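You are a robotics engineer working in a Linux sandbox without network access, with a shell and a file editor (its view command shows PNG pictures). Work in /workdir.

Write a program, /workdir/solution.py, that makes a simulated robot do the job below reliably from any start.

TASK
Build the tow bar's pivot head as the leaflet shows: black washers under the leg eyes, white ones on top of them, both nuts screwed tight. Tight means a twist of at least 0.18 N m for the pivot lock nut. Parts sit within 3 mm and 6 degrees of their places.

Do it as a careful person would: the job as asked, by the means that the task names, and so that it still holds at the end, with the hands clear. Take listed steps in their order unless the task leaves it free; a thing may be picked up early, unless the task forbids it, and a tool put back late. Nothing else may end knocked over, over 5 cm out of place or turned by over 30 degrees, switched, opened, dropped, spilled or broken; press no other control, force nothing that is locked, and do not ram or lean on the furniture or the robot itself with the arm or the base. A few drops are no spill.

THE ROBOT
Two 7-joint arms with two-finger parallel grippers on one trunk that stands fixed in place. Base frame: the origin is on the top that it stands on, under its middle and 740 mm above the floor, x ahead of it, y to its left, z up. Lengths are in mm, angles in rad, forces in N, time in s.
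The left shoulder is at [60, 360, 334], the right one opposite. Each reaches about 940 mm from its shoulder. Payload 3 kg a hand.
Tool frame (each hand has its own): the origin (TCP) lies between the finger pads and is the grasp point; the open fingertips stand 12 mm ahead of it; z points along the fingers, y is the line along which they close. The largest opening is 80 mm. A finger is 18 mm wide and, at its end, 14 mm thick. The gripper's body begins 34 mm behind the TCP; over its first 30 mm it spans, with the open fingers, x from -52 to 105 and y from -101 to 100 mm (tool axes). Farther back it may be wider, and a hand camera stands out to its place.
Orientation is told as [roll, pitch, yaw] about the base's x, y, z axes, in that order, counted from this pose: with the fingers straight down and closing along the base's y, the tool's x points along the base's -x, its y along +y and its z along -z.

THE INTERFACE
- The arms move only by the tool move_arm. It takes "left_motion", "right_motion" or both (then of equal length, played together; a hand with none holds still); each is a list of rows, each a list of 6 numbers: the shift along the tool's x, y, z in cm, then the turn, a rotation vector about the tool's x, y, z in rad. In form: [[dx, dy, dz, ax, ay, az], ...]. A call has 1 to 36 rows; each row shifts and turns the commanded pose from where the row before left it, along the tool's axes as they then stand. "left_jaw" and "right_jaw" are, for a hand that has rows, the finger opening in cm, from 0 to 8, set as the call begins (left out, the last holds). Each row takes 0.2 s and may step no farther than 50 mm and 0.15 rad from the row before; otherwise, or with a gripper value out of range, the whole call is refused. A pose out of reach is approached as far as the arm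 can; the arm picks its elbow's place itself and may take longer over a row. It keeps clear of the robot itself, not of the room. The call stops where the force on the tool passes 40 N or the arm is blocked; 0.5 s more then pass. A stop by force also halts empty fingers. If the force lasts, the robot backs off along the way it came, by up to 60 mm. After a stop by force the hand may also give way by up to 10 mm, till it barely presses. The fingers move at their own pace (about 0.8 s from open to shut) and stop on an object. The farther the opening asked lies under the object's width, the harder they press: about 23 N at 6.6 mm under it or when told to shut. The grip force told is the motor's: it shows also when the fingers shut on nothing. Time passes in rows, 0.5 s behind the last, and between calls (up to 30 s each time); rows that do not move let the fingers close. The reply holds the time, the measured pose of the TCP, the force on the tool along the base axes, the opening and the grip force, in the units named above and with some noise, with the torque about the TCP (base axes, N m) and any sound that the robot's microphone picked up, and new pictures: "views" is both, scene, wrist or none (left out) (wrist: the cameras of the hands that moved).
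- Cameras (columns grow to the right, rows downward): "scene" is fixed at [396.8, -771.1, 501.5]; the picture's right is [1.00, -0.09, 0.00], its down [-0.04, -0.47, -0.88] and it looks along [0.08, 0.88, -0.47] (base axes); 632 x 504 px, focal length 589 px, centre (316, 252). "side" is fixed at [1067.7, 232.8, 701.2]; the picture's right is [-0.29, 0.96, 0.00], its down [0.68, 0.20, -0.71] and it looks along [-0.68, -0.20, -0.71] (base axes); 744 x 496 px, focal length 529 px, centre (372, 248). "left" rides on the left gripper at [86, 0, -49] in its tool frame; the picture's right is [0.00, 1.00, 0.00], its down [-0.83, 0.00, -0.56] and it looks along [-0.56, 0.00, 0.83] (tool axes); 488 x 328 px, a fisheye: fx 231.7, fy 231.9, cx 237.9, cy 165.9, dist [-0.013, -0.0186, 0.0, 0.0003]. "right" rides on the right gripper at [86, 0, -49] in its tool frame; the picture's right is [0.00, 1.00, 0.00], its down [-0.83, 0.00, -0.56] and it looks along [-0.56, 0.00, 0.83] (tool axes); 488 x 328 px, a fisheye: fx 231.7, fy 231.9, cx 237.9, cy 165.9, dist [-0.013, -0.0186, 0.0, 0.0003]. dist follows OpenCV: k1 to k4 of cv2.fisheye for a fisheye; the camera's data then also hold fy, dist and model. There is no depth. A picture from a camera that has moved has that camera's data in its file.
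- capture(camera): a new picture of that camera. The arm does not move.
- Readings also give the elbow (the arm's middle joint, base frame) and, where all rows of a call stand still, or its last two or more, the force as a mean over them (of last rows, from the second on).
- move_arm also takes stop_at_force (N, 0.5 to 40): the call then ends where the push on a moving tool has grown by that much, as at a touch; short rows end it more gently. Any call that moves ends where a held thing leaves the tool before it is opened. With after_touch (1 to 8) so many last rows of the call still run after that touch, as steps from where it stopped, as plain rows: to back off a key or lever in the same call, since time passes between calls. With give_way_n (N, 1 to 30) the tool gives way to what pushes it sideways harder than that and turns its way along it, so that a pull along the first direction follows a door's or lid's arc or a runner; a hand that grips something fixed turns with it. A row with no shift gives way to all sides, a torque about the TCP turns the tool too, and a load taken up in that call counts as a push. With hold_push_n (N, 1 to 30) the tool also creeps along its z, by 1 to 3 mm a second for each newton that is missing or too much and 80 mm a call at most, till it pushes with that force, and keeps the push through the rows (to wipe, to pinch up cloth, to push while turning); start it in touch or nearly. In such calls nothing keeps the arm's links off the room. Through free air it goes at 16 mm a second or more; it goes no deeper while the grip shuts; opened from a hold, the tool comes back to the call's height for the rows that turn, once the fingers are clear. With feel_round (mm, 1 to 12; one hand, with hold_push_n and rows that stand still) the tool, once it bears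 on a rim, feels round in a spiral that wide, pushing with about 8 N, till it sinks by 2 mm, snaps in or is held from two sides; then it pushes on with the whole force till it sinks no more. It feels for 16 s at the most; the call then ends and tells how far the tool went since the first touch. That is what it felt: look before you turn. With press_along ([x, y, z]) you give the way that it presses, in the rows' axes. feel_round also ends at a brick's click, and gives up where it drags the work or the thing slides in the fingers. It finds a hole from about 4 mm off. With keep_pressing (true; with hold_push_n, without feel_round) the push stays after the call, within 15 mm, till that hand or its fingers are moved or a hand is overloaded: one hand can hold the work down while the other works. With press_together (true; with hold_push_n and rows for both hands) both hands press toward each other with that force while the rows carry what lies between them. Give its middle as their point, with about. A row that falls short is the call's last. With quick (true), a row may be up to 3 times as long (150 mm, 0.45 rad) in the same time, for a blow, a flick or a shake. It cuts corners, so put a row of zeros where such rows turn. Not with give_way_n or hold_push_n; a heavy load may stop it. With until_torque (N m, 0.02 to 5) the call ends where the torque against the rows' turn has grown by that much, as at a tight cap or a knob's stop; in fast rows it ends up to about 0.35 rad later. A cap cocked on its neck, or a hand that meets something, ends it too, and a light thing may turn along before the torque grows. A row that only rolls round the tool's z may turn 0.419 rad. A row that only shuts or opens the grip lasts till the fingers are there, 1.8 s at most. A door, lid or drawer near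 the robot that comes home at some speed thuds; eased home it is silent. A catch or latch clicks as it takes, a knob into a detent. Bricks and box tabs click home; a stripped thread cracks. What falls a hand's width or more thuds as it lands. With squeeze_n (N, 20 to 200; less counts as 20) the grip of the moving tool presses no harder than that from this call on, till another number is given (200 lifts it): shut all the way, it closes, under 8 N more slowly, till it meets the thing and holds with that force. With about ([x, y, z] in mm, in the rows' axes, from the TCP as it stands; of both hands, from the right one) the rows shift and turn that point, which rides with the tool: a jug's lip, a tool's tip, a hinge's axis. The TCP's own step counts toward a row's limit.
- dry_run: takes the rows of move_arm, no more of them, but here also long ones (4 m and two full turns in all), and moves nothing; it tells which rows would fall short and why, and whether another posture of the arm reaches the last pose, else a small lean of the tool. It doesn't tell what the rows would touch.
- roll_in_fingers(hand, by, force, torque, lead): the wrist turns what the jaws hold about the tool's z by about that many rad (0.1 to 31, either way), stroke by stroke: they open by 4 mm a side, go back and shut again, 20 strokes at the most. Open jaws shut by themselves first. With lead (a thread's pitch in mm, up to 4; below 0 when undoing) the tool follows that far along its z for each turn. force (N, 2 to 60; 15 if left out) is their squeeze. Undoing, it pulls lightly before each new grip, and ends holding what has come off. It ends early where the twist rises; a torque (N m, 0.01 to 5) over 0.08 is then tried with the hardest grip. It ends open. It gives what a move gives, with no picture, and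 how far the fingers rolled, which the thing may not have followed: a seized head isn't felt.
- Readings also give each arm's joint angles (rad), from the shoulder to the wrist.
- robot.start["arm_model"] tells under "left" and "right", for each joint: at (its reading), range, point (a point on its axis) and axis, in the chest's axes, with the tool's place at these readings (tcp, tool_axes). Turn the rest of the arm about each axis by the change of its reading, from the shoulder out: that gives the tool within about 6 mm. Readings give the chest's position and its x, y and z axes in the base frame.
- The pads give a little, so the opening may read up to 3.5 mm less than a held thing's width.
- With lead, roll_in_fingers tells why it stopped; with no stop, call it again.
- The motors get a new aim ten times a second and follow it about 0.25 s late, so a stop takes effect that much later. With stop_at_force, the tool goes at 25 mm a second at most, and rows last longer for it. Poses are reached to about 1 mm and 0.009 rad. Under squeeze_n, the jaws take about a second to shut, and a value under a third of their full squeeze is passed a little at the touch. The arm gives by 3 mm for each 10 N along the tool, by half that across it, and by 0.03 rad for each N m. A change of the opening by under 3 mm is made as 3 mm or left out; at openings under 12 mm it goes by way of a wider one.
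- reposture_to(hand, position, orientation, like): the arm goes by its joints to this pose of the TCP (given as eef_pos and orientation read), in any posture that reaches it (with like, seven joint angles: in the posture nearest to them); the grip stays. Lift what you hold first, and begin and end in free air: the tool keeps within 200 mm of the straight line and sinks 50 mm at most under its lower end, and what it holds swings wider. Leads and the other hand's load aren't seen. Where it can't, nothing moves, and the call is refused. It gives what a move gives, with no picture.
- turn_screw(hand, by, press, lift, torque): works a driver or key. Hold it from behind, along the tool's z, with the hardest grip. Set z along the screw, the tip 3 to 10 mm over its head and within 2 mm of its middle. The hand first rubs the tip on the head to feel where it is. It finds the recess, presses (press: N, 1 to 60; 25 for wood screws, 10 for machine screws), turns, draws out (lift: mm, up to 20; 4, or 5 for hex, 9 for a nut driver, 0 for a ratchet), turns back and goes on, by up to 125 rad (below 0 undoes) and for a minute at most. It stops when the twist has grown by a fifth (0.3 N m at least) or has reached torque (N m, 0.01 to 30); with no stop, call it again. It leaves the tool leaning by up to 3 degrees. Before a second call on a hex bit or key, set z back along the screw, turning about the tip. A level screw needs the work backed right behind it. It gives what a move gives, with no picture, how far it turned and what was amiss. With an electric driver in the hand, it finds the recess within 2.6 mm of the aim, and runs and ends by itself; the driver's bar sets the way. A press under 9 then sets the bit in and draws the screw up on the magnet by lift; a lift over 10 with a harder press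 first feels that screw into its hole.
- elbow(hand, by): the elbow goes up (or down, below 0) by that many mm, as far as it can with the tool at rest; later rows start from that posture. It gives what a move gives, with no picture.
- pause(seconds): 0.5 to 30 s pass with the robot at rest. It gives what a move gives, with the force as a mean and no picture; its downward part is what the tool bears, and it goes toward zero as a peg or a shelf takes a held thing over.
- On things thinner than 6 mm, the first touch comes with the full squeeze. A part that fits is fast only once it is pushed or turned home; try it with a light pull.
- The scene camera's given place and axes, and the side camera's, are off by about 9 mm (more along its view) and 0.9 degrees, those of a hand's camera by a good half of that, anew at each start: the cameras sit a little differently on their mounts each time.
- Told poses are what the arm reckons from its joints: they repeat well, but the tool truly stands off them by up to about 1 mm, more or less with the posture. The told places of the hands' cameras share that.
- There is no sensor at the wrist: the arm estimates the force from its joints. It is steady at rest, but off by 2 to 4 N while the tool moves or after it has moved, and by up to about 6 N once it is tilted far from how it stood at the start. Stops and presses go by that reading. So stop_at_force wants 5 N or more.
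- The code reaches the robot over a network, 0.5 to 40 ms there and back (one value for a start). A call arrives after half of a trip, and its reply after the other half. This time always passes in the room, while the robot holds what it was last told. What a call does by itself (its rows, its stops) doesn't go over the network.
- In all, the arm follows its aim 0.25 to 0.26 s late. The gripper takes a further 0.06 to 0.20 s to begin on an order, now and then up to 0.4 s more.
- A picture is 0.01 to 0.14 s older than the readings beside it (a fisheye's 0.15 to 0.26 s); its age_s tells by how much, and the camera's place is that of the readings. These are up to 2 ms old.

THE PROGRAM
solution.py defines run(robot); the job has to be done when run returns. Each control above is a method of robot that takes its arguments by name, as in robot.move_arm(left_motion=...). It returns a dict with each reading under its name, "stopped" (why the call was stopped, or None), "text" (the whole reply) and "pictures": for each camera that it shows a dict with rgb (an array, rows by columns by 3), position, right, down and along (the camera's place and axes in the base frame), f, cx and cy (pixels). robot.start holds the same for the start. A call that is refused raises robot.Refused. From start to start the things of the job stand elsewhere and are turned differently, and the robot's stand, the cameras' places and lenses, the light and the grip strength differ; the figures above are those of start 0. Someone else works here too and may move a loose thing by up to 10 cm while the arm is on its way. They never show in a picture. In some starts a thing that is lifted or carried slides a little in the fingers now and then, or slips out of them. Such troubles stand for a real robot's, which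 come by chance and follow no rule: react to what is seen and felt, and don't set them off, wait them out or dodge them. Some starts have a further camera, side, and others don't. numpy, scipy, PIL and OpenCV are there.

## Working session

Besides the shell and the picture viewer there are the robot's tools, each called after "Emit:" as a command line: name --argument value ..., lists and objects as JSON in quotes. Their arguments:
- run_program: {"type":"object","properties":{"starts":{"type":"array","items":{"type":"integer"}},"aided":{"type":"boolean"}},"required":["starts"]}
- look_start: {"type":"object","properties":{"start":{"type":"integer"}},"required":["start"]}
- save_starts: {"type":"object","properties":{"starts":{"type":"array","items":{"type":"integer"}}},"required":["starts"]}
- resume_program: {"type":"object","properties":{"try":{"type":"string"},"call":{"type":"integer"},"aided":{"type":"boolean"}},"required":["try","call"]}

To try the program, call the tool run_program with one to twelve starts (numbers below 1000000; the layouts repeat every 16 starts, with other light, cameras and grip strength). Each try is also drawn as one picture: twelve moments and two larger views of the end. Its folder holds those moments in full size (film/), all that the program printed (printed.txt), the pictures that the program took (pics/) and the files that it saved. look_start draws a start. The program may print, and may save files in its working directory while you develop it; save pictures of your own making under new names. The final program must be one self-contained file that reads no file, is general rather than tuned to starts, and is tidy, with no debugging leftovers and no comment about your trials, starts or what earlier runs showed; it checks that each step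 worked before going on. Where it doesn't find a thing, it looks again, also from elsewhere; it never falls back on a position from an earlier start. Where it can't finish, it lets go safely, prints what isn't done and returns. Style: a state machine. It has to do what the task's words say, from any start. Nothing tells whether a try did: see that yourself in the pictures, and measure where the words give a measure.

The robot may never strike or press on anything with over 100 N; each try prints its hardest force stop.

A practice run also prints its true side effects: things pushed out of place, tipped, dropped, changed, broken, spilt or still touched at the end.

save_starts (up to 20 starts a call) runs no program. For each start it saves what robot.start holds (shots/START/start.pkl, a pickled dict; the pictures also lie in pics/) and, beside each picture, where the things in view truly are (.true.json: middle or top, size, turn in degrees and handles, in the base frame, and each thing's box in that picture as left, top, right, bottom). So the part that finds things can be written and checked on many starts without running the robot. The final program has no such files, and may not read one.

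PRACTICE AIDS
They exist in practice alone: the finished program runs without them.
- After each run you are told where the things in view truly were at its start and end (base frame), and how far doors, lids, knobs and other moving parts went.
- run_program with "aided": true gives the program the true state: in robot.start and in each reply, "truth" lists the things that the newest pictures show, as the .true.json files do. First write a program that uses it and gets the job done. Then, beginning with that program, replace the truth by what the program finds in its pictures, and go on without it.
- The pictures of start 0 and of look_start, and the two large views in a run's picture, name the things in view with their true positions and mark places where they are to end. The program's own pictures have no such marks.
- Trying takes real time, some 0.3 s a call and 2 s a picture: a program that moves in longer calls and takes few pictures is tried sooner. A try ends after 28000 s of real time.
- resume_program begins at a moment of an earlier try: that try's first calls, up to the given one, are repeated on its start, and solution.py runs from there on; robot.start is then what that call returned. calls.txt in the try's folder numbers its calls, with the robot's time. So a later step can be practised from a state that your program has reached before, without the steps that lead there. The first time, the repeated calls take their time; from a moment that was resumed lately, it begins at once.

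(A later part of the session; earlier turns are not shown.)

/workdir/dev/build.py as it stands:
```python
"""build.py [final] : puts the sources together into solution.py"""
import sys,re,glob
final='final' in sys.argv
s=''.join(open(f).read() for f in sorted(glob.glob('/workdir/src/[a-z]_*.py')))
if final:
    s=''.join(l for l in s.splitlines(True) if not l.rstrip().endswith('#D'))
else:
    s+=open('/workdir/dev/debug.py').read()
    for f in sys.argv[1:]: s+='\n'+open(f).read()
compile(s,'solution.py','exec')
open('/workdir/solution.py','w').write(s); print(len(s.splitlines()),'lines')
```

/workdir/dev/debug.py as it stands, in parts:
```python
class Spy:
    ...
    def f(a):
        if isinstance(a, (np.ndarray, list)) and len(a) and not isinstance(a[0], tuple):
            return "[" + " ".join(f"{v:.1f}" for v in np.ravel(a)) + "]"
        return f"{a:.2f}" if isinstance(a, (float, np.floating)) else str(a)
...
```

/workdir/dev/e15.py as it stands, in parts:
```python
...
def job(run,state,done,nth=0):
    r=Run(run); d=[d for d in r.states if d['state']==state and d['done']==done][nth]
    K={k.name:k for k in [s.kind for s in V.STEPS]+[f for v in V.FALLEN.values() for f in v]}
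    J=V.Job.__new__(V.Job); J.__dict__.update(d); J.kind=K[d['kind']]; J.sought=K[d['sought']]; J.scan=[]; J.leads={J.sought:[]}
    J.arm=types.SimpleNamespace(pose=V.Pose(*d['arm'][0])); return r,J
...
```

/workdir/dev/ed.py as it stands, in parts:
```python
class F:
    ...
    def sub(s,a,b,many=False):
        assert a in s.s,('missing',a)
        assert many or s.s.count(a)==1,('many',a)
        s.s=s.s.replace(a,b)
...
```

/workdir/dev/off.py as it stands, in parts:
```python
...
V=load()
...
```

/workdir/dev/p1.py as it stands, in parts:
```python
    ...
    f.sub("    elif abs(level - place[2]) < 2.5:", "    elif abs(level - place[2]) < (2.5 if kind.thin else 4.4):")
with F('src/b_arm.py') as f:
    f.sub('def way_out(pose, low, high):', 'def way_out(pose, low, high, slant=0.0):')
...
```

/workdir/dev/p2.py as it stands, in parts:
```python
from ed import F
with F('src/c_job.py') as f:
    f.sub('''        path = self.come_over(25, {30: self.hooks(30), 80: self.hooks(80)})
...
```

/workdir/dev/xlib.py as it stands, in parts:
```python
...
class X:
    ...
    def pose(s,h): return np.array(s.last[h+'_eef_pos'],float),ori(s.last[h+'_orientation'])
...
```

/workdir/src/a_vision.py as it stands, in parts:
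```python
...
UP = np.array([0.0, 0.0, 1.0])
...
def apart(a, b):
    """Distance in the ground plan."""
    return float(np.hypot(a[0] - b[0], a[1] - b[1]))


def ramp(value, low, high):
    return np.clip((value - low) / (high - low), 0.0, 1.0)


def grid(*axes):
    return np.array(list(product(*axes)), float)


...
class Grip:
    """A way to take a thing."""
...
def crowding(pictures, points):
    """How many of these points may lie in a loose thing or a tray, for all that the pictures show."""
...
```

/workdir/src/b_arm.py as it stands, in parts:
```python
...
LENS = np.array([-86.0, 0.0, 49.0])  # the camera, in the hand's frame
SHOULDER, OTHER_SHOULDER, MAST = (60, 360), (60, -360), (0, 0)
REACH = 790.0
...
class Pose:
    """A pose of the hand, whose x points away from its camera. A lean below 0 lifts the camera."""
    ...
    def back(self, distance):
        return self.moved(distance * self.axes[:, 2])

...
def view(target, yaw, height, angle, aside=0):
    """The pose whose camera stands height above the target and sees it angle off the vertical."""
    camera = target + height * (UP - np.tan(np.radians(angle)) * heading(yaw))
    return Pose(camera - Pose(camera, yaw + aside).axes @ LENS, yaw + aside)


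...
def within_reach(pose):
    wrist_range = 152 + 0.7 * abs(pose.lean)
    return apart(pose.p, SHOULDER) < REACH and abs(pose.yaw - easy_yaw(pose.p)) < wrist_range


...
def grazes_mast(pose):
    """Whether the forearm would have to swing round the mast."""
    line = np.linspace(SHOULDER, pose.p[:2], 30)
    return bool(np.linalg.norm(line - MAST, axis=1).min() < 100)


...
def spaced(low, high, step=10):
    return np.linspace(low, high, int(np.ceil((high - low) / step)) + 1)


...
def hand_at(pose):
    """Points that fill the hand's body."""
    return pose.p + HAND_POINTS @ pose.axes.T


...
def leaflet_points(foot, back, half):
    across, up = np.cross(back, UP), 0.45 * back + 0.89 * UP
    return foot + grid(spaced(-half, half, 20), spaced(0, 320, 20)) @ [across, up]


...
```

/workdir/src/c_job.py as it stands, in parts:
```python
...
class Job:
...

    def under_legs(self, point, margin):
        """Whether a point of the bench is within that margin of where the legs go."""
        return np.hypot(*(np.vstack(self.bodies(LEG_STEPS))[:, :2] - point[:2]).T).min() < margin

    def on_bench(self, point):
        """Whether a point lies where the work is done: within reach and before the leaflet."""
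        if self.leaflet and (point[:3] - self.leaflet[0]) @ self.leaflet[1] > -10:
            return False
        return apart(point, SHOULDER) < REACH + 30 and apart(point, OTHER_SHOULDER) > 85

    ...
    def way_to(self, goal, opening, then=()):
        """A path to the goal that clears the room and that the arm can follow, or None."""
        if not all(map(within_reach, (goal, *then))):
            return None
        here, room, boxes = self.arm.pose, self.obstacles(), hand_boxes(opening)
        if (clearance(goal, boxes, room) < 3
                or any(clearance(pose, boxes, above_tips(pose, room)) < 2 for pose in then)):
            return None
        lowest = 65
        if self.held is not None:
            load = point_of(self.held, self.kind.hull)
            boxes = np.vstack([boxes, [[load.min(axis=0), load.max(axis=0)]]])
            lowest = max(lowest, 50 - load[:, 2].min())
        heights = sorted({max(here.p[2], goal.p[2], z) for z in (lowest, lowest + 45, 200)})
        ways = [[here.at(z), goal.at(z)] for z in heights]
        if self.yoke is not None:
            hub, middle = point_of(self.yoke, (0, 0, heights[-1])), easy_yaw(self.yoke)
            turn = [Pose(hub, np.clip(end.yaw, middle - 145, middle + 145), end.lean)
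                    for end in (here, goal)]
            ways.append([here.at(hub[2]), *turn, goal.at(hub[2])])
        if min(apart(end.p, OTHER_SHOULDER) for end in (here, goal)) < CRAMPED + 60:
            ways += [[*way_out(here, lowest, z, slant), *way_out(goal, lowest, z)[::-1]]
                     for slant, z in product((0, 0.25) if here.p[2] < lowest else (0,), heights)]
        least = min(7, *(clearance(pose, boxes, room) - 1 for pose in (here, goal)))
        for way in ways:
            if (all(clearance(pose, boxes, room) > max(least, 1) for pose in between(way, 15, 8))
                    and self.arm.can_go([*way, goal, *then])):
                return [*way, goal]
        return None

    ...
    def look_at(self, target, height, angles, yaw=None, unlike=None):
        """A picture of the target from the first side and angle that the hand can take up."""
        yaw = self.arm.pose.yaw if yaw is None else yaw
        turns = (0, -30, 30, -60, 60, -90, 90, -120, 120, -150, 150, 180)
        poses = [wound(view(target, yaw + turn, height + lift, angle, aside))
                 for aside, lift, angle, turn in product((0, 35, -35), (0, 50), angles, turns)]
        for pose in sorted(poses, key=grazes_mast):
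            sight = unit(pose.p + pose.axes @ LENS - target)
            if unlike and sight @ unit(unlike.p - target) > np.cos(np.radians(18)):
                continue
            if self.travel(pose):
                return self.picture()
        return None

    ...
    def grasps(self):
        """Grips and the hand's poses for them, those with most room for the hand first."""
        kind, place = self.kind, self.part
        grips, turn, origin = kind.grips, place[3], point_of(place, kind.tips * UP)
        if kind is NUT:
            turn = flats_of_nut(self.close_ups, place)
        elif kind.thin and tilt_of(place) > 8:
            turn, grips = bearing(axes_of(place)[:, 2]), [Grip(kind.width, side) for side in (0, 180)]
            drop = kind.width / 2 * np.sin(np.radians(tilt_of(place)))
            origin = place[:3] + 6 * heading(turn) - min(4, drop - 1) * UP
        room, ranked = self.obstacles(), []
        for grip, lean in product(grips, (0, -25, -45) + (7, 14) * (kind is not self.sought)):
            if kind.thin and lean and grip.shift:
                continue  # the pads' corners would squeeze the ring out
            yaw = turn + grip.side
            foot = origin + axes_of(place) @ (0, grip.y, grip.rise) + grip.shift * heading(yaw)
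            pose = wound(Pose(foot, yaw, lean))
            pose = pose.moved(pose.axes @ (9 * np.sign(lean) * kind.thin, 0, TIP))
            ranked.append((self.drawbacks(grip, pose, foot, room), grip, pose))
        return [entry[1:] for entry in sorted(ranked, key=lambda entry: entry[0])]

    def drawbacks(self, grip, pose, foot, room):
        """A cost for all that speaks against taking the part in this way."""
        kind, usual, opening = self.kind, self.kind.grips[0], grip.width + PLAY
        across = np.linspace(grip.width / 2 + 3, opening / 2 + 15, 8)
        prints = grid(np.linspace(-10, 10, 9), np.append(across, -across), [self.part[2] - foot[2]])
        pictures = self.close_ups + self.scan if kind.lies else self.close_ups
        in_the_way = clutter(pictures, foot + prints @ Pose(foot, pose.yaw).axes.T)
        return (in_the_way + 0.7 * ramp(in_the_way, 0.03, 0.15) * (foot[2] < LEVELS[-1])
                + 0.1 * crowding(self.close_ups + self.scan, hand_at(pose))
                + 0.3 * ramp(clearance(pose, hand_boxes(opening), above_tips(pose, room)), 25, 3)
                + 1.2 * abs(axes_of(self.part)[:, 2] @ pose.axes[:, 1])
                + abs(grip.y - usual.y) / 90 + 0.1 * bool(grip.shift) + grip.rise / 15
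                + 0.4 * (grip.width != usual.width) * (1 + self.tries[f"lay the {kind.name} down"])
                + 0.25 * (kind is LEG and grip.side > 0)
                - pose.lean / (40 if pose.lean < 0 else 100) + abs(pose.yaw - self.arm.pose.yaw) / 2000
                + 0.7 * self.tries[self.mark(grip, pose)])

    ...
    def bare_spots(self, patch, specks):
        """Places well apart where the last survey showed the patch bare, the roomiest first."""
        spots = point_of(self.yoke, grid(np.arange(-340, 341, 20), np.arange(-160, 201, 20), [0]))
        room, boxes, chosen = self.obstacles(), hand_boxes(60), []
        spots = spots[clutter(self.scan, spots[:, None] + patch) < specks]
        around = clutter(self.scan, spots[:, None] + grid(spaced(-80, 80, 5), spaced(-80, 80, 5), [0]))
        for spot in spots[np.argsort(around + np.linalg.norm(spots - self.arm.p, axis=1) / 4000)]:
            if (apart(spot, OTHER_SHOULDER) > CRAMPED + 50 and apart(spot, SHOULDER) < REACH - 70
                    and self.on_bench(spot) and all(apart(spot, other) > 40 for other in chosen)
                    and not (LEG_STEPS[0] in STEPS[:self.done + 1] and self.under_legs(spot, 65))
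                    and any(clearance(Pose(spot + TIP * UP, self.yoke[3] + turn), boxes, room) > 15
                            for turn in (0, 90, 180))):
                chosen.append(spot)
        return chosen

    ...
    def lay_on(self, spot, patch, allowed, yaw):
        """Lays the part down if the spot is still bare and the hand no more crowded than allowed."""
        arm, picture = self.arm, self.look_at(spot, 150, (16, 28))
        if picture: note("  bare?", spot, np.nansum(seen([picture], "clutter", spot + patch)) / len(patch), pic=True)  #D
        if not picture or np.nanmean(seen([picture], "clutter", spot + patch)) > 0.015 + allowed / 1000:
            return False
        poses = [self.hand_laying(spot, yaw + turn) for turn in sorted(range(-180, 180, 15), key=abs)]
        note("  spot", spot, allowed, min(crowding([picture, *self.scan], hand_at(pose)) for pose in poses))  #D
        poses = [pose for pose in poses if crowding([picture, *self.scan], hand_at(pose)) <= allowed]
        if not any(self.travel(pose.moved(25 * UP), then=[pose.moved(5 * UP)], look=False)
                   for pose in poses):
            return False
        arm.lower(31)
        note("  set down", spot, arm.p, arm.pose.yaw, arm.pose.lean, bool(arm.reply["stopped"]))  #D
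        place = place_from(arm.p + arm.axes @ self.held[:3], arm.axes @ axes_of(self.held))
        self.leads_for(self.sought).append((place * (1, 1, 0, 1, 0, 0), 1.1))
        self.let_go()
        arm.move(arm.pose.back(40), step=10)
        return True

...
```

```bash
cd /workdir/dev && cat > p3.py <<'EOF'
from ed import F
with F('src/b_arm.py') as f:
    f.sub('''    across, up = np.cross(back, UP), 0.45 * back + 0.89 * UP
    return foot + grid(spaced(-half, half, 20), spaced(0, 320, 20)) @ [across, up]
''','''    across, up = np.cross(back, UP), 0.48 * back + 0.88 * UP
    return foot + grid(spaced(-half, half, 20), spaced(0, 300, 20)) @ [across, up]
''')
    f.sub('''SHOULDER, OTHER_SHOULDER, MAST =''','''WRIST, FOREARM = 207.0, 190.0        # the wrist's place behind the TCP, the forearm's swing about it
SHOULDER, OTHER_SHOULDER, MAST =''')
with F('src/c_job.py') as f:
    f.sub('''    def under_legs(self''','''    def forearm_room(self, pose):
        """How far the forearm's end keeps from the leaflet, should the elbow swing it that way."""
        if not self.leaflet:
            return np.inf
        return np.linalg.norm(leaflet_points(*self.leaflet) - pose.back(WRIST).p, axis=1).min() - FOREARM

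    def under_legs(self''')
    f.sub('''        if not all(map(within_reach, (goal, *then))):
            return None
''','''        if not all(within_reach(pose) and self.forearm_room(pose) > -50 for pose in (goal, *then)):
            return None
''')
    f.sub('''        for grip, lean in product(grips, (0, -25, -45) + (7, 14) * (kind is not self.sought)):
''','''        is_awkward = kind is not self.sought or self.forearm_room(Pose(origin, 0)) < 0
        for grip, lean in product(grips, (0, -25, -45) + (7, 14) * bool(is_awkward)):
''')
    f.sub('''                + 1.2 * abs(axes_of''','''                + ramp(self.forearm_room(pose), 0, -50)
                + 1.2 * abs(axes_of''')
    f.sub('''                    and self.on_bench(spot) and all(apart(spot, other) > 40 for other in chosen)
''','''                    and self.on_bench(spot) and self.forearm_room(Pose(spot, 0)) > 0
                    and all(apart(spot, other) > 40 for other in chosen)
''')
    f.sub('''        poses = [pose for pose in poses if crowding([picture, *self.scan], hand_at(pose)) <= allowed]
''','''        poses = [pose for pose in poses if self.forearm_room(pose) > 0
                 and crowding([picture, *self.scan], hand_at(pose)) <= allowed]
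''')
    f.sub('''        for pose in sorted(poses, key=grazes_mast):''','''        for pose in sorted(poses, key=lambda pose: grazes_mast(pose) or self.forearm_room(pose) < -10):''')
EOF
python3 p3.py; cat > e23.py <<'EOF'
from e15 import *
for run,done in (('046_start104',10),('046_start100',3),('046_start102',1),('046_start102',2),('046_start102',9)):
    r,J=job(run,'GRASP',done); J.grip=V.Grip(30)
    print(run,J.part[:3],[(l,round(J.forearm_room(V.Pose(J.part[:3]+9*V.UP,135,l)))) for l in (0,7,14,-25)],[ (h,a,round(J.forearm_room(V.view(J.part[:3],135,h,a)))) for h,a in ((160,22),(115,42),(115,20))])
r,J=job('046_start104','GRASP',10)
print([round(J.forearm_room(V.view(np.array([x+s[0],y+s[1],0.]),yaw,h,0))) for h,*s in V.SCAN_ROUNDS for x,y,yaw in V.SCAN])
import time; t=time.time(); [J.forearm_room(V.Pose(J.part[:3],0)) for _ in range(100)]; print(time.time()-t)
EOF
python3 e23.py
```

```text
046_start104 [235.45029875  84.60864532   0.        ] [(0, -49), (7, -28), (14, -8), (-25, -135)] [(160, 22, -19), (115, 42, -6), (115, 20, -61)]
046_start100 [ 358.96760924 -223.60158449   13.        ] [(0, 233), (7, 254), (14, 274), (-25, 148)] [(160, 22, 263), (115, 42, 276), (115, 20, 222)]
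046_start102 [218.8167085  -64.72958754   4.        ] [(0, 41), (7, 62), (14, 82), (-25, -45)] [(160, 22, 71), (115, 42, 83), (115, 20, 29)]
046_start102 [ 134.12141063 -149.59737659    4.        ] [(0, 63), (7, 83), (14, 101), (-25, -12)] [(160, 22, 91), (115, 42, 102), (115, 20, 52)]
046_start102 [569.25499907 250.12995792  13.        ] [(0, 73), (7, 94), (14, 113), (-25, -11)] [(160, 22, 102), (115, 42, 115), (115, 20, 62)]
[183, 139, 172, 307, 300, 288, 226, 323, 319, 144, 152, 107, 143, 276, 268, 256, 195, 293, 288, 112, 181, 125, 148, 285, 287, 281, 211, 306, 306, 131, 188, 145, 187, 320, 306, 294, 237, 334, 326, 150]
0.011763572692871094
```

```bash
cd /workdir && cp -r src tmp/src_v8 && python3 dev/build.py
```

```text
1898 lines
```

Emit:
run_program --starts '[120,121,122,123,124,125,126,127,129,130,132,134]'

```text
start 120: the program ran to its end; ended at 1139 s after 759 calls; force stops 3, the hardest at 40 N; side effects: none; picture: runs/050_start120/film.png
truly, at the start (base frame, mm): tow bar yoke middle [389.0, 14.0, 37.0], turned 48.0 degrees; pivot bushing middle [135.0, -142.0, 20.0], turned 45.0 degrees; black thrust washer middle [290.0, -278.0, 15.0], turned 45.0 degrees; leg eye middle [614.0, 110.0, 16.0], turned 45.0 degrees; white thrust washer middle [237.0, -224.0, 15.0], turned 45.0 degrees; pivot bolt washer middle [47.0, -156.0, 2.0], turned -36.0 degrees; pivot bushing middle [221.0, -58.0, 20.0], turned 45.0 degrees; black thrust washer middle [354.0, -214.0, 15.0], turned 45.0 degrees; leg eye middle [668.0, 164.0, 16.0], turned 45.0 degrees; white thrust washer middle [301.0, -161.0, 15.0], turned 45.0 degrees; pivot bolt washer middle [235.0, 86.0, 2.0], turned 166.0 degrees; leg bumper middle [178.0, -100.0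, 18.0], turned 45.0 degrees; yoke top plate middle [569.0, 251.0, 17.0], turned 45.0 degrees; pivot lock nut middle [749.0, 176.0, 12.0], turned 45.0 degrees; pivot lock nut middle [696.0, 229.0, 12.0], turned 45.0 degrees; brown bullet plug middle [546.0, 443.0, 7.0], turned -135.0 degrees
truly, at the end (base frame, mm): tow bar yoke middle [389.0, 14.0, 37.0], turned 48.0 degrees; pivot bushing middle [407.0, -64.0, 27.0], turned -130.0 degrees; black thrust washer middle [406.0, -64.0, 14.0], turned 167.0 degrees; leg eye middle [424.0, -94.0, 27.0], turned 30.0 degrees; white thrust washer middle [407.0, -65.0, 41.0], turned -73.0 degrees; pivot bolt washer middle [406.0, -64.0, 52.0], turned -125.0 degrees; pivot bushing middle [469.0, 3.0, 27.0], turned -85.0 degrees; black thrust washer middle [468.0, 3.0, 14.0], turned -59.0 degrees; leg eye middle [501.0, -11.0, 27.0], turned 65.0 degrees; white thrust washer middle [469.0, 3.0, 41.0], turned -55.0 degrees; pivot bolt washer middle [469.0, 3.0, 52.0], turned -163.0 degrees; leg bumper middle [438.0, -31.0, 26.0], turned 77.0 degrees; yoke top plate middle [438.0, -30.0, 47.0], turned -133.0 degrees; pivot lock nut middle [407.0, -65.0, 62.0], turned 176.0 degrees; pivot lock nut middle [469.0, 3.0, 62.0], turned 117.0 degrees; pivot washer tray middle [255.0, -178.0, 7.0], turned 45.0 degrees
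The pivot head is built and both nuts are tight.

start 121: the program ran to its end; ended at 1518 s after 1107 calls; force stops 0; side effects: none; picture: runs/050_start121/film.png
truly, at the start (base frame, mm): tow bar yoke middle [339.0, -24.0, 37.0], turned 44.0 degrees; pivot bushing middle [108.0, -201.0, 20.0], turned 47.0 degrees; black thrust washer middle [269.0, -329.0, 15.0], turned 47.0 degrees; leg eye middle [579.0, 75.0, 16.0], turned 45.0 degrees; white thrust washer middle [213.0, -279.0, 15.0], turned 47.0 degrees; pivot bolt washer middle [493.0, -175.0, 2.0], turned -87.0 degrees; pivot bushing middle [189.0, -113.0, 20.0], turned 47.0 degrees; black thrust washer middle [330.0, -263.0, 15.0], turned 47.0 degrees; leg eye middle [632.0, 128.0, 16.0], turned 45.0 degrees; white thrust washer middle [274.0, -212.0, 15.0], turned 47.0 degrees; pivot bolt washer middle [410.0, -200.0, 2.0], turned 82.0 degrees; leg bumper middle [148.0, -157.0, 18.0], turned 47.0 degrees; yoke top plate middle [534.0, 216.0, 17.0], turned 45.0 degrees; pivot lock nut middle [713.0, 141.0, 12.0], turned 45.0 degrees; pivot lock nut middle [660.0, 194.0, 12.0], turned 45.0 degrees; pivot leg tray middle [594.0, 156.0, 7.0], turned 45.0 degrees
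truly, at the end (base frame, mm): tow bar yoke middle [339.0, -24.0, 37.0], turned 44.0 degrees; pivot bushing middle [351.0, -104.0, 28.0], turned 178.0 degrees; black thrust washer middle [352.0, -104.0, 14.0], turned 168.0 degrees; leg eye middle [367.0, -134.0, 27.0], turned 28.0 degrees; white thrust washer middle [352.0, -104.0, 41.0], turned 91.0 degrees; pivot bolt washer middle [394.0, -119.0, 9.0], turned 81.0 degrees; pivot bushing middle [418.0, -40.0, 28.0], turned -90.0 degrees; black thrust washer middle [417.0, -40.0, 14.0], turned -74.0 degrees; leg eye middle [447.0, -57.0, 27.0], turned 60.0 degrees; white thrust washer middle [418.0, -40.0, 41.0], turned -60.0 degrees; pivot bolt washer middle [419.0, -40.0, 53.0], turned 51.0 degrees; leg bumper middle [385.0, -72.0, 26.0], turned 30.0 degrees; yoke top plate middle [384.0, -72.0, 47.0], turned 44.0 degrees; pivot lock nut middle [713.0, 141.0, 12.0], turned 45.0 degrees; pivot lock nut middle [660.0, 194.0, 12.0], turned 45.0 degrees; pivot leg tray middle [594.0, 156.0, 7.0], turned 45.0 degrees
Stopped: could not make out a bolt washer. Not done: bolt washer, lock nut, lock nut

start 122: the program ran to its end; ended at 1418 s after 1598 calls; force stops 0; side effects: none; picture: runs/050_start122/film.png
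truly, at the start (base frame, mm): tow bar yoke middle [350.0, -18.0, 37.0], turned 43.0 degrees; pivot bushing middle [116.0, -194.0, 20.0], turned 38.0 degrees; black thrust washer middle [254.0, -346.0, 15.0], turned 38.0 degrees; leg eye middle [579.0, 75.0, 16.0], turned 45.0 degrees; white thrust washer middle [208.0, -287.0, 15.0], turned 38.0 degrees; pivot bolt washer middle [216.0, -352.0, 6.0], turned -171.0 degrees; pivot bushing middle [211.0, -120.0, 20.0], turned 38.0 degrees; black thrust washer middle [325.0, -291.0, 15.0], turned 38.0 degrees; leg eye middle [633.0, 128.0, 16.0], turned 45.0 degrees; white thrust washer middle [279.0, -232.0, 15.0], turned 38.0 degrees; pivot bolt washer middle [207.0, 34.0, 2.0], turned -114.0 degrees; leg bumper middle [163.0, -157.0, 18.0], turned 38.0 degrees; yoke top plate middle [534.0, 216.0, 17.0], turned 45.0 degrees; pivot lock nut middle [713.0, 141.0, 12.0], turned 45.0 degrees; pivot lock nut middle [660.0, 194.0, 12.0], turned 45.0 degrees; pivot leg tray middle [594.0, 156.0, 7.0], turned 45.0 degrees
truly, at the end (base frame, mm): tow bar yoke middle [350.0, -17.0, 37.0], turned 43.0 degrees; pivot bushing middle [361.0, -97.0, 27.0], turned -180.0 degrees; black thrust washer middle [361.0, -97.0, 14.0], turned 82.0 degrees; leg eye middle [377.0, -128.0, 27.0], turned 26.0 degrees; white thrust washer middle [362.0, -97.0, 41.0], turned 94.0 degrees; pivot bolt washer middle [429.0, -35.0, 52.0], turned -26.0 degrees; pivot bushing middle [428.0, -34.0, 27.0], turned -92.0 degrees; black thrust washer middle [428.0, -34.0, 14.0], turned -70.0 degrees; leg eye middle [458.0, -52.0, 27.0], turned 59.0 degrees; white thrust washer middle [429.0, -35.0, 41.0], turned -70.0 degrees; pivot bolt washer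 middle [361.0, -97.0, 52.0], turned -43.0 degrees; leg bumper middle [395.0, -66.0, 26.0], turned 82.0 degrees; yoke top plate middle [395.0, -66.0, 47.0], turned 43.0 degrees; pivot lock nut middle [361.0, -97.0, 62.0], turned 172.0 degrees; pivot lock nut middle [429.0, -35.0, 62.0], turned -127.0 degrees; pivot washer tray middle [231.0, -244.0, 7.0], turned 38.0 degrees
The pivot head is built and both nuts are tight.

start 123: the program ran to its end; ended at 1088 s after 769 calls; force stops 0; side effects: none; picture: runs/050_start123/film.png
truly, at the start (base frame, mm): tow bar yoke middle [401.0, 21.0, 37.0], turned 39.0 degrees; pivot bushing middle [114.0, -133.0, 20.0], turned 48.0 degrees; black thrust washer middle [276.0, -259.0, 15.0], turned 48.0 degrees; leg eye middle [614.0, 110.0, 16.0], turned 45.0 degrees; white thrust washer middle [220.0, -209.0, 15.0], turned 48.0 degrees; pivot bolt washer middle [293.0, -368.0, 2.0], turned -64.0 degrees; pivot bushing middle [194.0, -44.0, 20.0], turned 48.0 degrees; black thrust washer middle [336.0, -192.0, 15.0], turned 48.0 degrees; leg eye middle [668.0, 164.0, 16.0], turned 45.0 degrees; white thrust washer middle [281.0, -142.0, 15.0], turned 48.0 degrees; pivot bolt washer middle [506.0, -114.0, 2.0], turned 6.0 degrees; leg bumper middle [154.0, -88.0, 18.0], turned 48.0 degrees; yoke top plate middle [569.0, 251.0, 17.0], turned 45.0 degrees; pivot lock nut middle [749.0, 176.0, 12.0], turned 45.0 degrees; pivot lock nut middle [696.0, 229.0, 12.0], turned 45.0 degrees; brown bullet plug middle [546.0, 443.0, 7.0], turned -135.0 degrees
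truly, at the end (base frame, mm): tow bar yoke middle [400.0, 22.0, 37.0], turned 38.0 degrees; pivot bushing middle [404.0, -58.0, 28.0], turned -40.0 degrees; black thrust washer middle [404.0, -58.0, 14.0], turned -78.0 degrees; leg eye middle [417.0, -91.0, 27.0], turned 20.0 degrees; white thrust washer middle [405.0, -59.0, 41.0], turned 145.0 degrees; pivot bolt washer middle [405.0, -58.0, 52.0], turned 48.0 degrees; pivot bushing middle [476.0, -2.0, 27.0], turned -95.0 degrees; black thrust washer middle [476.0, -2.0, 14.0], turned -66.0 degrees; leg eye middle [505.0, -22.0, 27.0], turned 53.0 degrees; white thrust washer middle [477.0, -2.0, 41.0], turned -66.0 degrees; pivot bolt washer middle [477.0, -3.0, 52.0], turned 72.0 degrees; leg bumper middle [440.0, -30.0, 26.0], turned 71.0 degrees; yoke top plate middle [441.0, -30.0, 47.0], turned 38.0 degrees; pivot lock nut middle [404.0, -59.0, 62.0], turned -130.0 degrees; pivot lock nut middle [477.0, -2.0, 62.0], turned -133.0 degrees; pivot washer tray middle [236.0, -162.0, 7.0], turned 48.0 degrees
The pivot head is built and both nuts are tight.

start 124: the program ran to its end; ended at 1115 s after 939 calls; force stops 0; side effects: none; picture: runs/050_start124/film.png
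truly, at the start (base frame, mm): tow bar yoke middle [396.0, -1.0, 37.0], turned 61.0 degrees; pivot bushing middle [134.0, -148.0, 20.0], turned 45.0 degrees; black thrust washer middle [290.0, -283.0, 15.0], turned 45.0 degrees; leg eye middle [614.0, 110.0, 16.0], turned 45.0 degrees; white thrust washer middle [237.0, -230.0, 15.0], turned 45.0 degrees; pivot bolt washer middle [195.0, -379.0, 2.0], turned -44.0 degrees; pivot bushing middle [219.0, -64.0, 20.0], turned 45.0 degrees; black thrust washer middle [354.0, -219.0, 15.0], turned 45.0 degrees; leg eye middle [668.0, 164.0, 16.0], turned 45.0 degrees; white thrust washer middle [301.0, -166.0, 15.0], turned 45.0 degrees; pivot bolt washer middle [209.0, 39.0, 2.0], turned -80.0 degrees; leg bumper middle [177.0, -106.0, 18.0], turned 45.0 degrees; yoke top plate middle [569.0, 251.0, 17.0], turned 45.0 degrees; pivot lock nut middle [749.0, 176.0, 12.0], turned 45.0 degrees; pivot lock nut middle [696.0, 229.0, 12.0], turned 45.0 degrees; pivot leg tray middle [629.0, 191.0, 7.0], turned 45.0 degrees
truly, at the end (base frame, mm): tow bar yoke middle [396.0, -1.0, 37.0], turned 61.0 degrees; pivot bushing middle [476.0, 8.0, 28.0], turned -42.0 degrees; black thrust washer middle [433.0, -73.0, 14.0], turned 167.0 degrees; leg eye middle [456.0, -99.0, 27.0], turned 42.0 degrees; white thrust washer middle [433.0, -73.0, 41.0], turned 167.0 degrees; pivot bolt washer middle [432.0, -73.0, 52.0], turned 90.0 degrees; pivot bushing middle [433.0, -73.0, 28.0], turned -150.0 degrees; black thrust washer middle [476.0, 7.0, 14.0], turned -45.0 degrees; leg eye middle [511.0, 0.0, 27.0], turned 78.0 degrees; white thrust washer middle [477.0, 8.0, 41.0], turned -42.0 degrees; pivot bolt washer middle [477.0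, 8.0, 52.0], turned -16.0 degrees; leg bumper middle [454.0, -32.0, 26.0], turned 107.0 degrees; yoke top plate middle [454.0, -33.0, 47.0], turned -119.0 degrees; pivot lock nut middle [433.0, -73.0, 62.0], turned 178.0 degrees; pivot lock nut middle [477.0, 8.0, 62.0], turned -107.0 degrees; pivot washer tray middle [255.0, -184.0, 7.0], turned 45.0 degrees
The pivot head is built and both nuts are tight.

start 125: the program ran to its end; ended at 1244 s after 1653 calls; force stops 0; side effects: none; picture: runs/050_start125/film.png
truly, at the start (base frame, mm): tow bar yoke middle [406.0, 30.0, 37.0], turned 44.0 degrees; pivot bushing middle [132.0, -142.0, 20.0], turned 46.0 degrees; black thrust washer middle [290.0, -274.0, 15.0], turned 46.0 degrees; leg eye middle [614.0, 110.0, 16.0], turned 45.0 degrees; white thrust washer middle [236.0, -222.0, 15.0], turned 46.0 degrees; pivot bolt washer middle [245.0, -391.0, 2.0], turned 150.0 degrees; pivot bushing middle [215.0, -56.0, 20.0], turned 46.0 degrees; black thrust washer middle [352.0, -209.0, 15.0], turned 46.0 degrees; leg eye middle [668.0, 164.0, 16.0], turned 45.0 degrees; white thrust washer middle [298.0, -157.0, 15.0], turned 46.0 degrees; pivot bolt washer middle [269.0, 81.0, 2.0], turned -136.0 degrees; leg bumper middle [173.0, -99.0, 18.0], turned 46.0 degrees; yoke top plate middle [569.0, 251.0, 17.0], turned 45.0 degrees; pivot lock nut middle [749.0, 176.0, 12.0], turned 45.0 degrees; pivot lock nut middle [696.0, 229.0, 12.0], turned 45.0 degrees; pivot leg tray middle [629.0, 191.0, 7.0], turned 45.0 degrees
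truly, at the end (base frame, mm): tow bar yoke middle [405.0, 30.0, 37.0], turned 44.0 degrees; pivot bushing middle [418.0, -49.0, 28.0], turned 177.0 degrees; black thrust washer middle [484.0, 15.0, 14.0], turned -76.0 degrees; leg eye middle [434.0, -80.0, 27.0], turned 27.0 degrees; white thrust washer middle [484.0, 15.0, 41.0], turned -74.0 degrees; pivot bolt washer middle [419.0, -50.0, 52.0], turned 102.0 degrees; pivot bushing middle [484.0, 15.0, 28.0], turned -88.0 degrees; black thrust washer middle [419.0, -49.0, 14.0], turned 166.0 degrees; leg eye middle [514.0, -1.0, 27.0], turned 62.0 degrees; white thrust washer middle [418.0, -49.0, 41.0], turned 166.0 degrees; pivot bolt washer middle [484.0, 15.0, 52.0], turned -62.0 degrees; leg bumper middle [451.0, -17.0, 26.0], turned 90.0 degrees; yoke top plate middle [450.0, -17.0, 47.0], turned 44.0 degrees; pivot lock nut middle [418.0, -49.0, 62.0], turned -124.0 degrees; pivot lock nut middle [484.0, 15.0, 62.0], turned -123.0 degrees; pivot leg tray middle [629.0, 191.0, 7.0], turned 45.0 degrees
The pivot head is built and both nuts are tight.

start 126: the program ran to its end; ended at 1172 s after 816 calls; force stops 0; side effects: none; picture: runs/050_start126/film.png
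truly, at the start (base frame, mm): tow bar yoke middle [396.0, 43.0, 37.0], turned 45.0 degrees; pivot bushing middle [134.0, -148.0, 20.0], turned 45.0 degrees; black thrust washer middle [290.0, -283.0, 15.0], turned 45.0 degrees; leg eye middle [614.0, 110.0, 16.0], turned 45.0 degrees; white thrust washer middle [237.0, -230.0, 15.0], turned 45.0 degrees; pivot bolt washer middle [71.0, -120.0, 2.0], turned -63.0 degrees; pivot bushing middle [219.0, -64.0, 20.0], turned 45.0 degrees; black thrust washer middle [354.0, -219.0, 15.0], turned 45.0 degrees; leg eye middle [668.0, 164.0, 16.0], turned 45.0 degrees; white thrust washer middle [301.0, -166.0, 15.0], turned 45.0 degrees; pivot bolt washer middle [453.0, -149.0, 2.0], turned -83.0 degrees; leg bumper middle [177.0, -106.0, 18.0], turned 45.0 degrees; yoke top plate middle [569.0, 251.0, 17.0], turned 45.0 degrees; pivot lock nut middle [749.0, 176.0, 12.0], turned 45.0 degrees; pivot lock nut middle [696.0, 229.0, 12.0], turned 45.0 degrees; brown bullet plug middle [546.0, 443.0, 7.0], turned -135.0 degrees
truly, at the end (base frame, mm): tow bar yoke middle [395.0, 43.0, 37.0], turned 45.0 degrees; pivot bushing middle [409.0, -36.0, 27.0], turned 179.0 degrees; black thrust washer middle [409.0, -36.0, 14.0], turned -75.0 degrees; leg eye middle [426.0, -66.0, 27.0], turned 29.0 degrees; white thrust washer middle [475.0, 29.0, 41.0], turned -57.0 degrees; pivot bolt washer middle [409.0, -36.0, 52.0], turned -143.0 degrees; pivot bushing middle [474.0, 29.0, 27.0], turned -87.0 degrees; black thrust washer middle [474.0, 29.0, 14.0], turned -61.0 degrees; leg eye middle [505.0, 13.0, 27.0], turned 63.0 degrees; white thrust washer middle [409.0, -36.0, 41.0], turned 164.0 degrees; pivot bolt washer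 middle [475.0, 29.0, 52.0], turned 139.0 degrees; leg bumper middle [442.0, -4.0, 26.0], turned 75.0 degrees; yoke top plate middle [442.0, -3.0, 47.0], turned 45.0 degrees; pivot lock nut middle [409.0, -36.0, 62.0], turned -128.0 degrees; pivot lock nut middle [474.0, 28.0, 62.0], turned -128.0 degrees; pivot leg tray middle [629.0, 191.0, 7.0], turned 45.0 degrees
The pivot head is built and both nuts are tight.

start 127: the program ran to its end; ended at 1146 s after 1268 calls; force stops 0; side effects: none; picture: runs/050_start127/film.png
truly, at the start (base frame, mm): tow bar yoke middle [396.0, 43.0, 37.0], turned 45.0 degrees; pivot bushing middle [134.0, -148.0, 20.0], turned 45.0 degrees; black thrust washer middle [290.0, -283.0, 15.0], turned 45.0 degrees; leg eye middle [614.0, 110.0, 16.0], turned 45.0 degrees; white thrust washer middle [237.0, -230.0, 15.0], turned 45.0 degrees; pivot bolt washer middle [239.0, -394.0, 2.0], turned 160.0 degrees; pivot bushing middle [219.0, -64.0, 20.0], turned 45.0 degrees; black thrust washer middle [354.0, -219.0, 15.0], turned 45.0 degrees; leg eye middle [668.0, 164.0, 16.0], turned 45.0 degrees; white thrust washer middle [301.0, -166.0, 15.0], turned 45.0 degrees; pivot bolt washer middle [463.0, -145.0, 2.0], turned 140.0 degrees; leg bumper middle [177.0, -106.0, 18.0], turned 45.0 degrees; yoke top plate middle [569.0, 251.0, 17.0], turned 45.0 degrees; pivot lock nut middle [749.0, 176.0, 12.0], turned 45.0 degrees; pivot lock nut middle [696.0, 229.0, 12.0], turned 45.0 degrees; pivot leg tray middle [629.0, 191.0, 7.0], turned 45.0 degrees
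truly, at the end (base frame, mm): tow bar yoke middle [395.0, 43.0, 37.0], turned 45.0 degrees; pivot bushing middle [409.0, -36.0, 27.0], turned -133.0 degrees; black thrust washer middle [410.0, -36.0, 14.0], turned 169.0 degrees; leg eye middle [425.0, -67.0, 27.0], turned 27.0 degrees; white thrust washer middle [410.0, -37.0, 41.0], turned 166.0 degrees; pivot bolt washer middle [409.0, -36.0, 52.0], turned 157.0 degrees; pivot bushing middle [474.0, 29.0, 27.0], turned -87.0 degrees; black thrust washer middle [474.0, 29.0, 14.0], turned -60.0 degrees; leg eye middle [506.0, 13.0, 27.0], turned 63.0 degrees; white thrust washer middle [475.0, 29.0, 41.0], turned -57.0 degrees; pivot bolt washer middle [475.0, 28.0, 52.0], turned -58.0 degrees; leg bumper middle [442.0, -3.0, 26.0], turned 90.0 degrees; yoke top plate middle [442.0, -3.0, 47.0], turned 45.0 degrees; pivot lock nut middle [475.0, 29.0, 62.0], turned -127.0 degrees; pivot lock nut middle [410.0, -36.0, 62.0], turned 173.0 degrees; pivot leg tray middle [629.0, 191.0, 7.0], turned 45.0 degrees
The pivot head is built and both nuts are tight.

start 129: the program ran to its end; ended at 1165 s after 751 calls; force stops 0; side effects: none; picture: runs/050_start129/film.png
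truly, at the start (base frame, mm): tow bar yoke middle [392.0, 5.0, 37.0], turned 42.0 degrees; pivot bushing middle [113.0, -125.0, 20.0], turned 42.0 degrees; black thrust washer middle [263.0, -266.0, 15.0], turned 42.0 degrees; leg eye middle [614.0, 110.0, 16.0], turned 45.0 degrees; white thrust washer middle [212.0, -211.0, 15.0], turned 42.0 degrees; pivot bolt washer middle [90.0, -173.0, 10.0], turned -5.0 degrees; pivot bushing middle [202.0, -44.0, 20.0], turned 42.0 degrees; black thrust washer middle [329.0, -205.0, 15.0], turned 42.0 degrees; leg eye middle [668.0, 164.0, 16.0], turned 45.0 degrees; white thrust washer middle [279.0, -150.0, 15.0], turned 42.0 degrees; pivot bolt washer middle [492.0, -138.0, 2.0], turned -130.0 degrees; leg bumper middle [158.0, -84.0, 18.0], turned 42.0 degrees; yoke top plate middle [569.0, 251.0, 17.0], turned 45.0 degrees; pivot lock nut middle [749.0, 176.0, 12.0], turned 45.0 degrees; pivot lock nut middle [696.0, 229.0, 12.0], turned 45.0 degrees; brown bullet plug middle [546.0, 443.0, 7.0], turned -135.0 degrees
truly, at the end (base frame, mm): tow bar yoke middle [390.0, 7.0, 37.0], turned 42.0 degrees; pivot bushing middle [400.0, -73.0, 27.0], turned -50.0 degrees; black thrust washer middle [401.0, -73.0, 14.0], turned 160.0 degrees; leg eye middle [414.0, -105.0, 27.0], turned 23.0 degrees; white thrust washer middle [400.0, -73.0, 41.0], turned 161.0 degrees; pivot bolt washer middle [400.0, -73.0, 52.0], turned 156.0 degrees; pivot bushing middle [468.0, -11.0, 27.0], turned -92.0 degrees; black thrust washer middle [468.0, -11.0, 14.0], turned -51.0 degrees; leg eye middle [498.0, -29.0, 27.0], turned 58.0 degrees; white thrust washer middle [469.0, -11.0, 41.0], turned -62.0 degrees; pivot bolt washer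 middle [469.0, -11.0, 52.0], turned -61.0 degrees; leg bumper middle [435.0, -42.0, 26.0], turned 70.0 degrees; yoke top plate middle [434.0, -42.0, 47.0], turned 42.0 degrees; pivot lock nut middle [400.0, -73.0, 62.0], turned -131.0 degrees; pivot lock nut middle [468.0, -11.0, 62.0], turned -131.0 degrees; pivot washer tray middle [232.0, -165.0, 7.0], turned 42.0 degrees
The pivot head is built and both nuts are tight.

start 130: the program ran to its end; ended at 1151 s after 755 calls; force stops 0; side effects: none; picture: runs/050_start130/film.png
truly, at the start (base frame, mm): tow bar yoke middle [411.0, 9.0, 37.0], turned 47.0 degrees; pivot bushing middle [149.0, -166.0, 20.0], turned 45.0 degrees; black thrust washer middle [305.0, -300.0, 15.0], turned 45.0 degrees; leg eye middle [614.0, 110.0, 16.0], turned 45.0 degrees; white thrust washer middle [252.0, -247.0, 15.0], turned 45.0 degrees; pivot bolt washer middle [380.0, -301.0, 10.0], turned -160.0 degrees; pivot bushing middle [234.0, -81.0, 20.0], turned 45.0 degrees; black thrust washer middle [369.0, -236.0, 15.0], turned 45.0 degrees; leg eye middle [668.0, 164.0, 16.0], turned 45.0 degrees; white thrust washer middle [316.0, -183.0, 15.0], turned 45.0 degrees; pivot bolt washer middle [465.0, -145.0, 2.0], turned -162.0 degrees; leg bumper middle [192.0, -123.0, 18.0], turned 45.0 degrees; yoke top plate middle [569.0, 251.0, 17.0], turned 45.0 degrees; pivot lock nut middle [749.0, 176.0, 12.0], turned 45.0 degrees; pivot lock nut middle [696.0, 229.0, 12.0], turned 45.0 degrees; pivot leg tray middle [629.0, 191.0, 7.0], turned 45.0 degrees
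truly, at the end (base frame, mm): tow bar yoke middle [409.0, 9.0, 37.0], turned 47.0 degrees; pivot bushing middle [426.0, -70.0, 28.0], turned -93.0 degrees; black thrust washer middle [426.0, -70.0, 14.0], turned -59.0 degrees; leg eye middle [442.0, -101.0, 27.0], turned 27.0 degrees; white thrust washer middle [426.0, -70.0, 41.0], turned 151.0 degrees; pivot bolt washer middle [426.0, -70.0, 52.0], turned -29.0 degrees; pivot bushing middle [489.0, -3.0, 28.0], turned -85.0 degrees; black thrust washer middle [488.0, -3.0, 14.0], turned -59.0 degrees; leg eye middle [520.0, -18.0, 27.0], turned 65.0 degrees; white thrust washer middle [489.0, -3.0, 41.0], turned -58.0 degrees; pivot bolt washer middle [489.0, -3.0, 52.0], turned 77.0 degrees; leg bumper middle [458.0, -36.0, 26.0], turned 91.0 degrees; yoke top plate middle [457.0, -37.0, 47.0], turned 46.0 degrees; pivot lock nut middle [426.0, -70.0, 62.0], turned 179.0 degrees; pivot lock nut middle [489.0, -3.0, 62.0], turned -122.0 degrees; pivot washer tray middle [270.0, -201.0, 7.0], turned 45.0 degrees
The pivot head is built and both nuts are tight.

start 132: the program ran to its end; ended at 1055 s after 717 calls; force stops 0; side effects: none; picture: runs/050_start132/film.png
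truly, at the start (base frame, mm): tow bar yoke middle [406.0, 15.0, 37.0], turned 45.0 degrees; pivot bushing middle [137.0, -159.0, 20.0], turned 46.0 degrees; black thrust washer middle [295.0, -290.0, 15.0], turned 46.0 degrees; leg eye middle [614.0, 110.0, 16.0], turned 45.0 degrees; white thrust washer middle [241.0, -238.0, 15.0], turned 46.0 degrees; pivot bolt washer middle [587.0, -78.0, 2.0], turned -159.0 degrees; pivot bushing middle [220.0, -73.0, 20.0], turned 46.0 degrees; black thrust washer middle [357.0, -225.0, 15.0], turned 46.0 degrees; leg eye middle [668.0, 164.0, 16.0], turned 45.0 degrees; white thrust washer middle [303.0, -173.0, 15.0], turned 46.0 degrees; pivot bolt washer middle [360.0, -107.0, 2.0], turned 167.0 degrees; leg bumper middle [178.0, -116.0, 18.0], turned 46.0 degrees; yoke top plate middle [569.0, 251.0, 17.0], turned 45.0 degrees; pivot lock nut middle [749.0, 176.0, 12.0], turned 45.0 degrees; pivot lock nut middle [696.0, 229.0, 12.0], turned 45.0 degrees; pivot leg tray middle [629.0, 191.0, 7.0], turned 45.0 degrees
truly, at the end (base frame, mm): tow bar yoke middle [406.0, 15.0, 37.0], turned 45.0 degrees; pivot bushing middle [420.0, -65.0, 27.0], turned -103.0 degrees; black thrust washer middle [420.0, -65.0, 14.0], turned 151.0 degrees; leg eye middle [436.0, -96.0, 27.0], turned 27.0 degrees; white thrust washer middle [420.0, -65.0, 41.0], turned -60.0 degrees; pivot bolt washer middle [486.0, 0.0, 52.0], turned 140.0 degrees; pivot bushing middle [486.0, 0.0, 27.0], turned -87.0 degrees; black thrust washer middle [485.0, 0.0, 14.0], turned -60.0 degrees; leg eye middle [516.0, -16.0, 27.0], turned 62.0 degrees; white thrust washer middle [486.0, 0.0, 41.0], turned -61.0 degrees; pivot bolt washer middle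 [421.0, -64.0, 52.0], turned 178.0 degrees; leg bumper middle [453.0, -33.0, 26.0], turned 76.0 degrees; yoke top plate middle [453.0, -33.0, 47.0], turned 44.0 degrees; pivot lock nut middle [420.0, -65.0, 62.0], turned 174.0 degrees; pivot lock nut middle [486.0, 0.0, 62.0], turned -126.0 degrees; pivot washer tray middle [258.0, -192.0, 7.0], turned 46.0 degrees
The pivot head is built and both nuts are tight.

start 134: the program ran to its end; ended at 1302 s after 1216 calls; force stops 1, the hardest at 40 N; side effects: none; picture: runs/050_start134/film.png
truly, at the start (base frame, mm): tow bar yoke middle [374.0, 8.0, 37.0], turned 48.0 degrees; pivot bushing middle [134.0, -148.0, 20.0], turned 45.0 degrees; black thrust washer middle [290.0, -283.0, 15.0], turned 45.0 degrees; leg eye middle [614.0, 110.0, 16.0], turned 45.0 degrees; white thrust washer middle [237.0, -230.0, 15.0], turned 45.0 degrees; pivot bolt washer middle [142.0, -276.0, 2.0], turned 73.0 degrees; pivot bushing middle [219.0, -64.0, 20.0], turned 45.0 degrees; black thrust washer middle [354.0, -219.0, 15.0], turned 45.0 degrees; leg eye middle [668.0, 164.0, 16.0], turned 45.0 degrees; white thrust washer middle [301.0, -166.0, 15.0], turned 45.0 degrees; pivot bolt washer middle [231.0, 68.0, 2.0], turned -83.0 degrees; leg bumper middle [177.0, -106.0, 18.0], turned 45.0 degrees; yoke top plate middle [569.0, 251.0, 17.0], turned 45.0 degrees; pivot lock nut middle [749.0, 176.0, 12.0], turned 45.0 degrees; pivot lock nut middle [696.0, 229.0, 12.0], turned 45.0 degrees; brown bullet plug middle [546.0, 443.0, 7.0], turned -135.0 degrees
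truly, at the end (base frame, mm): tow bar yoke middle [374.0, 9.0, 37.0], turned 48.0 degrees; pivot bushing middle [392.0, -70.0, 28.0], turned -100.0 degrees; black thrust washer middle [392.0, -69.0, 14.0], turned 139.0 degrees; leg eye middle [409.0, -100.0, 27.0], turned 30.0 degrees; white thrust washer middle [392.0, -70.0, 41.0], turned -55.0 degrees; pivot bolt washer middle [392.0, -69.0, 52.0], turned -120.0 degrees; pivot bushing middle [453.0, -1.0, 28.0], turned -86.0 degrees; black thrust washer middle [454.0, -1.0, 14.0], turned -73.0 degrees; leg eye middle [485.0, -17.0, 27.0], turned 64.0 degrees; white thrust washer middle [454.0, -1.0, 41.0], turned -56.0 degrees; pivot bolt washer middle [453.0, -1.0, 52.0], turned -31.0 degrees; leg bumper middle [423.0, -36.0, 26.0], turned 78.0 degrees; yoke top plate middle [423.0, -35.0, 47.0], turned 48.0 degrees; pivot lock nut middle [392.0, -70.0, 62.0], turned -119.0 degrees; pivot lock nut middle [454.0, -2.0, 62.0], turned -120.0 degrees; pivot washer tray middle [255.0, -184.0, 7.0], turned 45.0 degrees
The pivot head is built and both nuts are tight.
```

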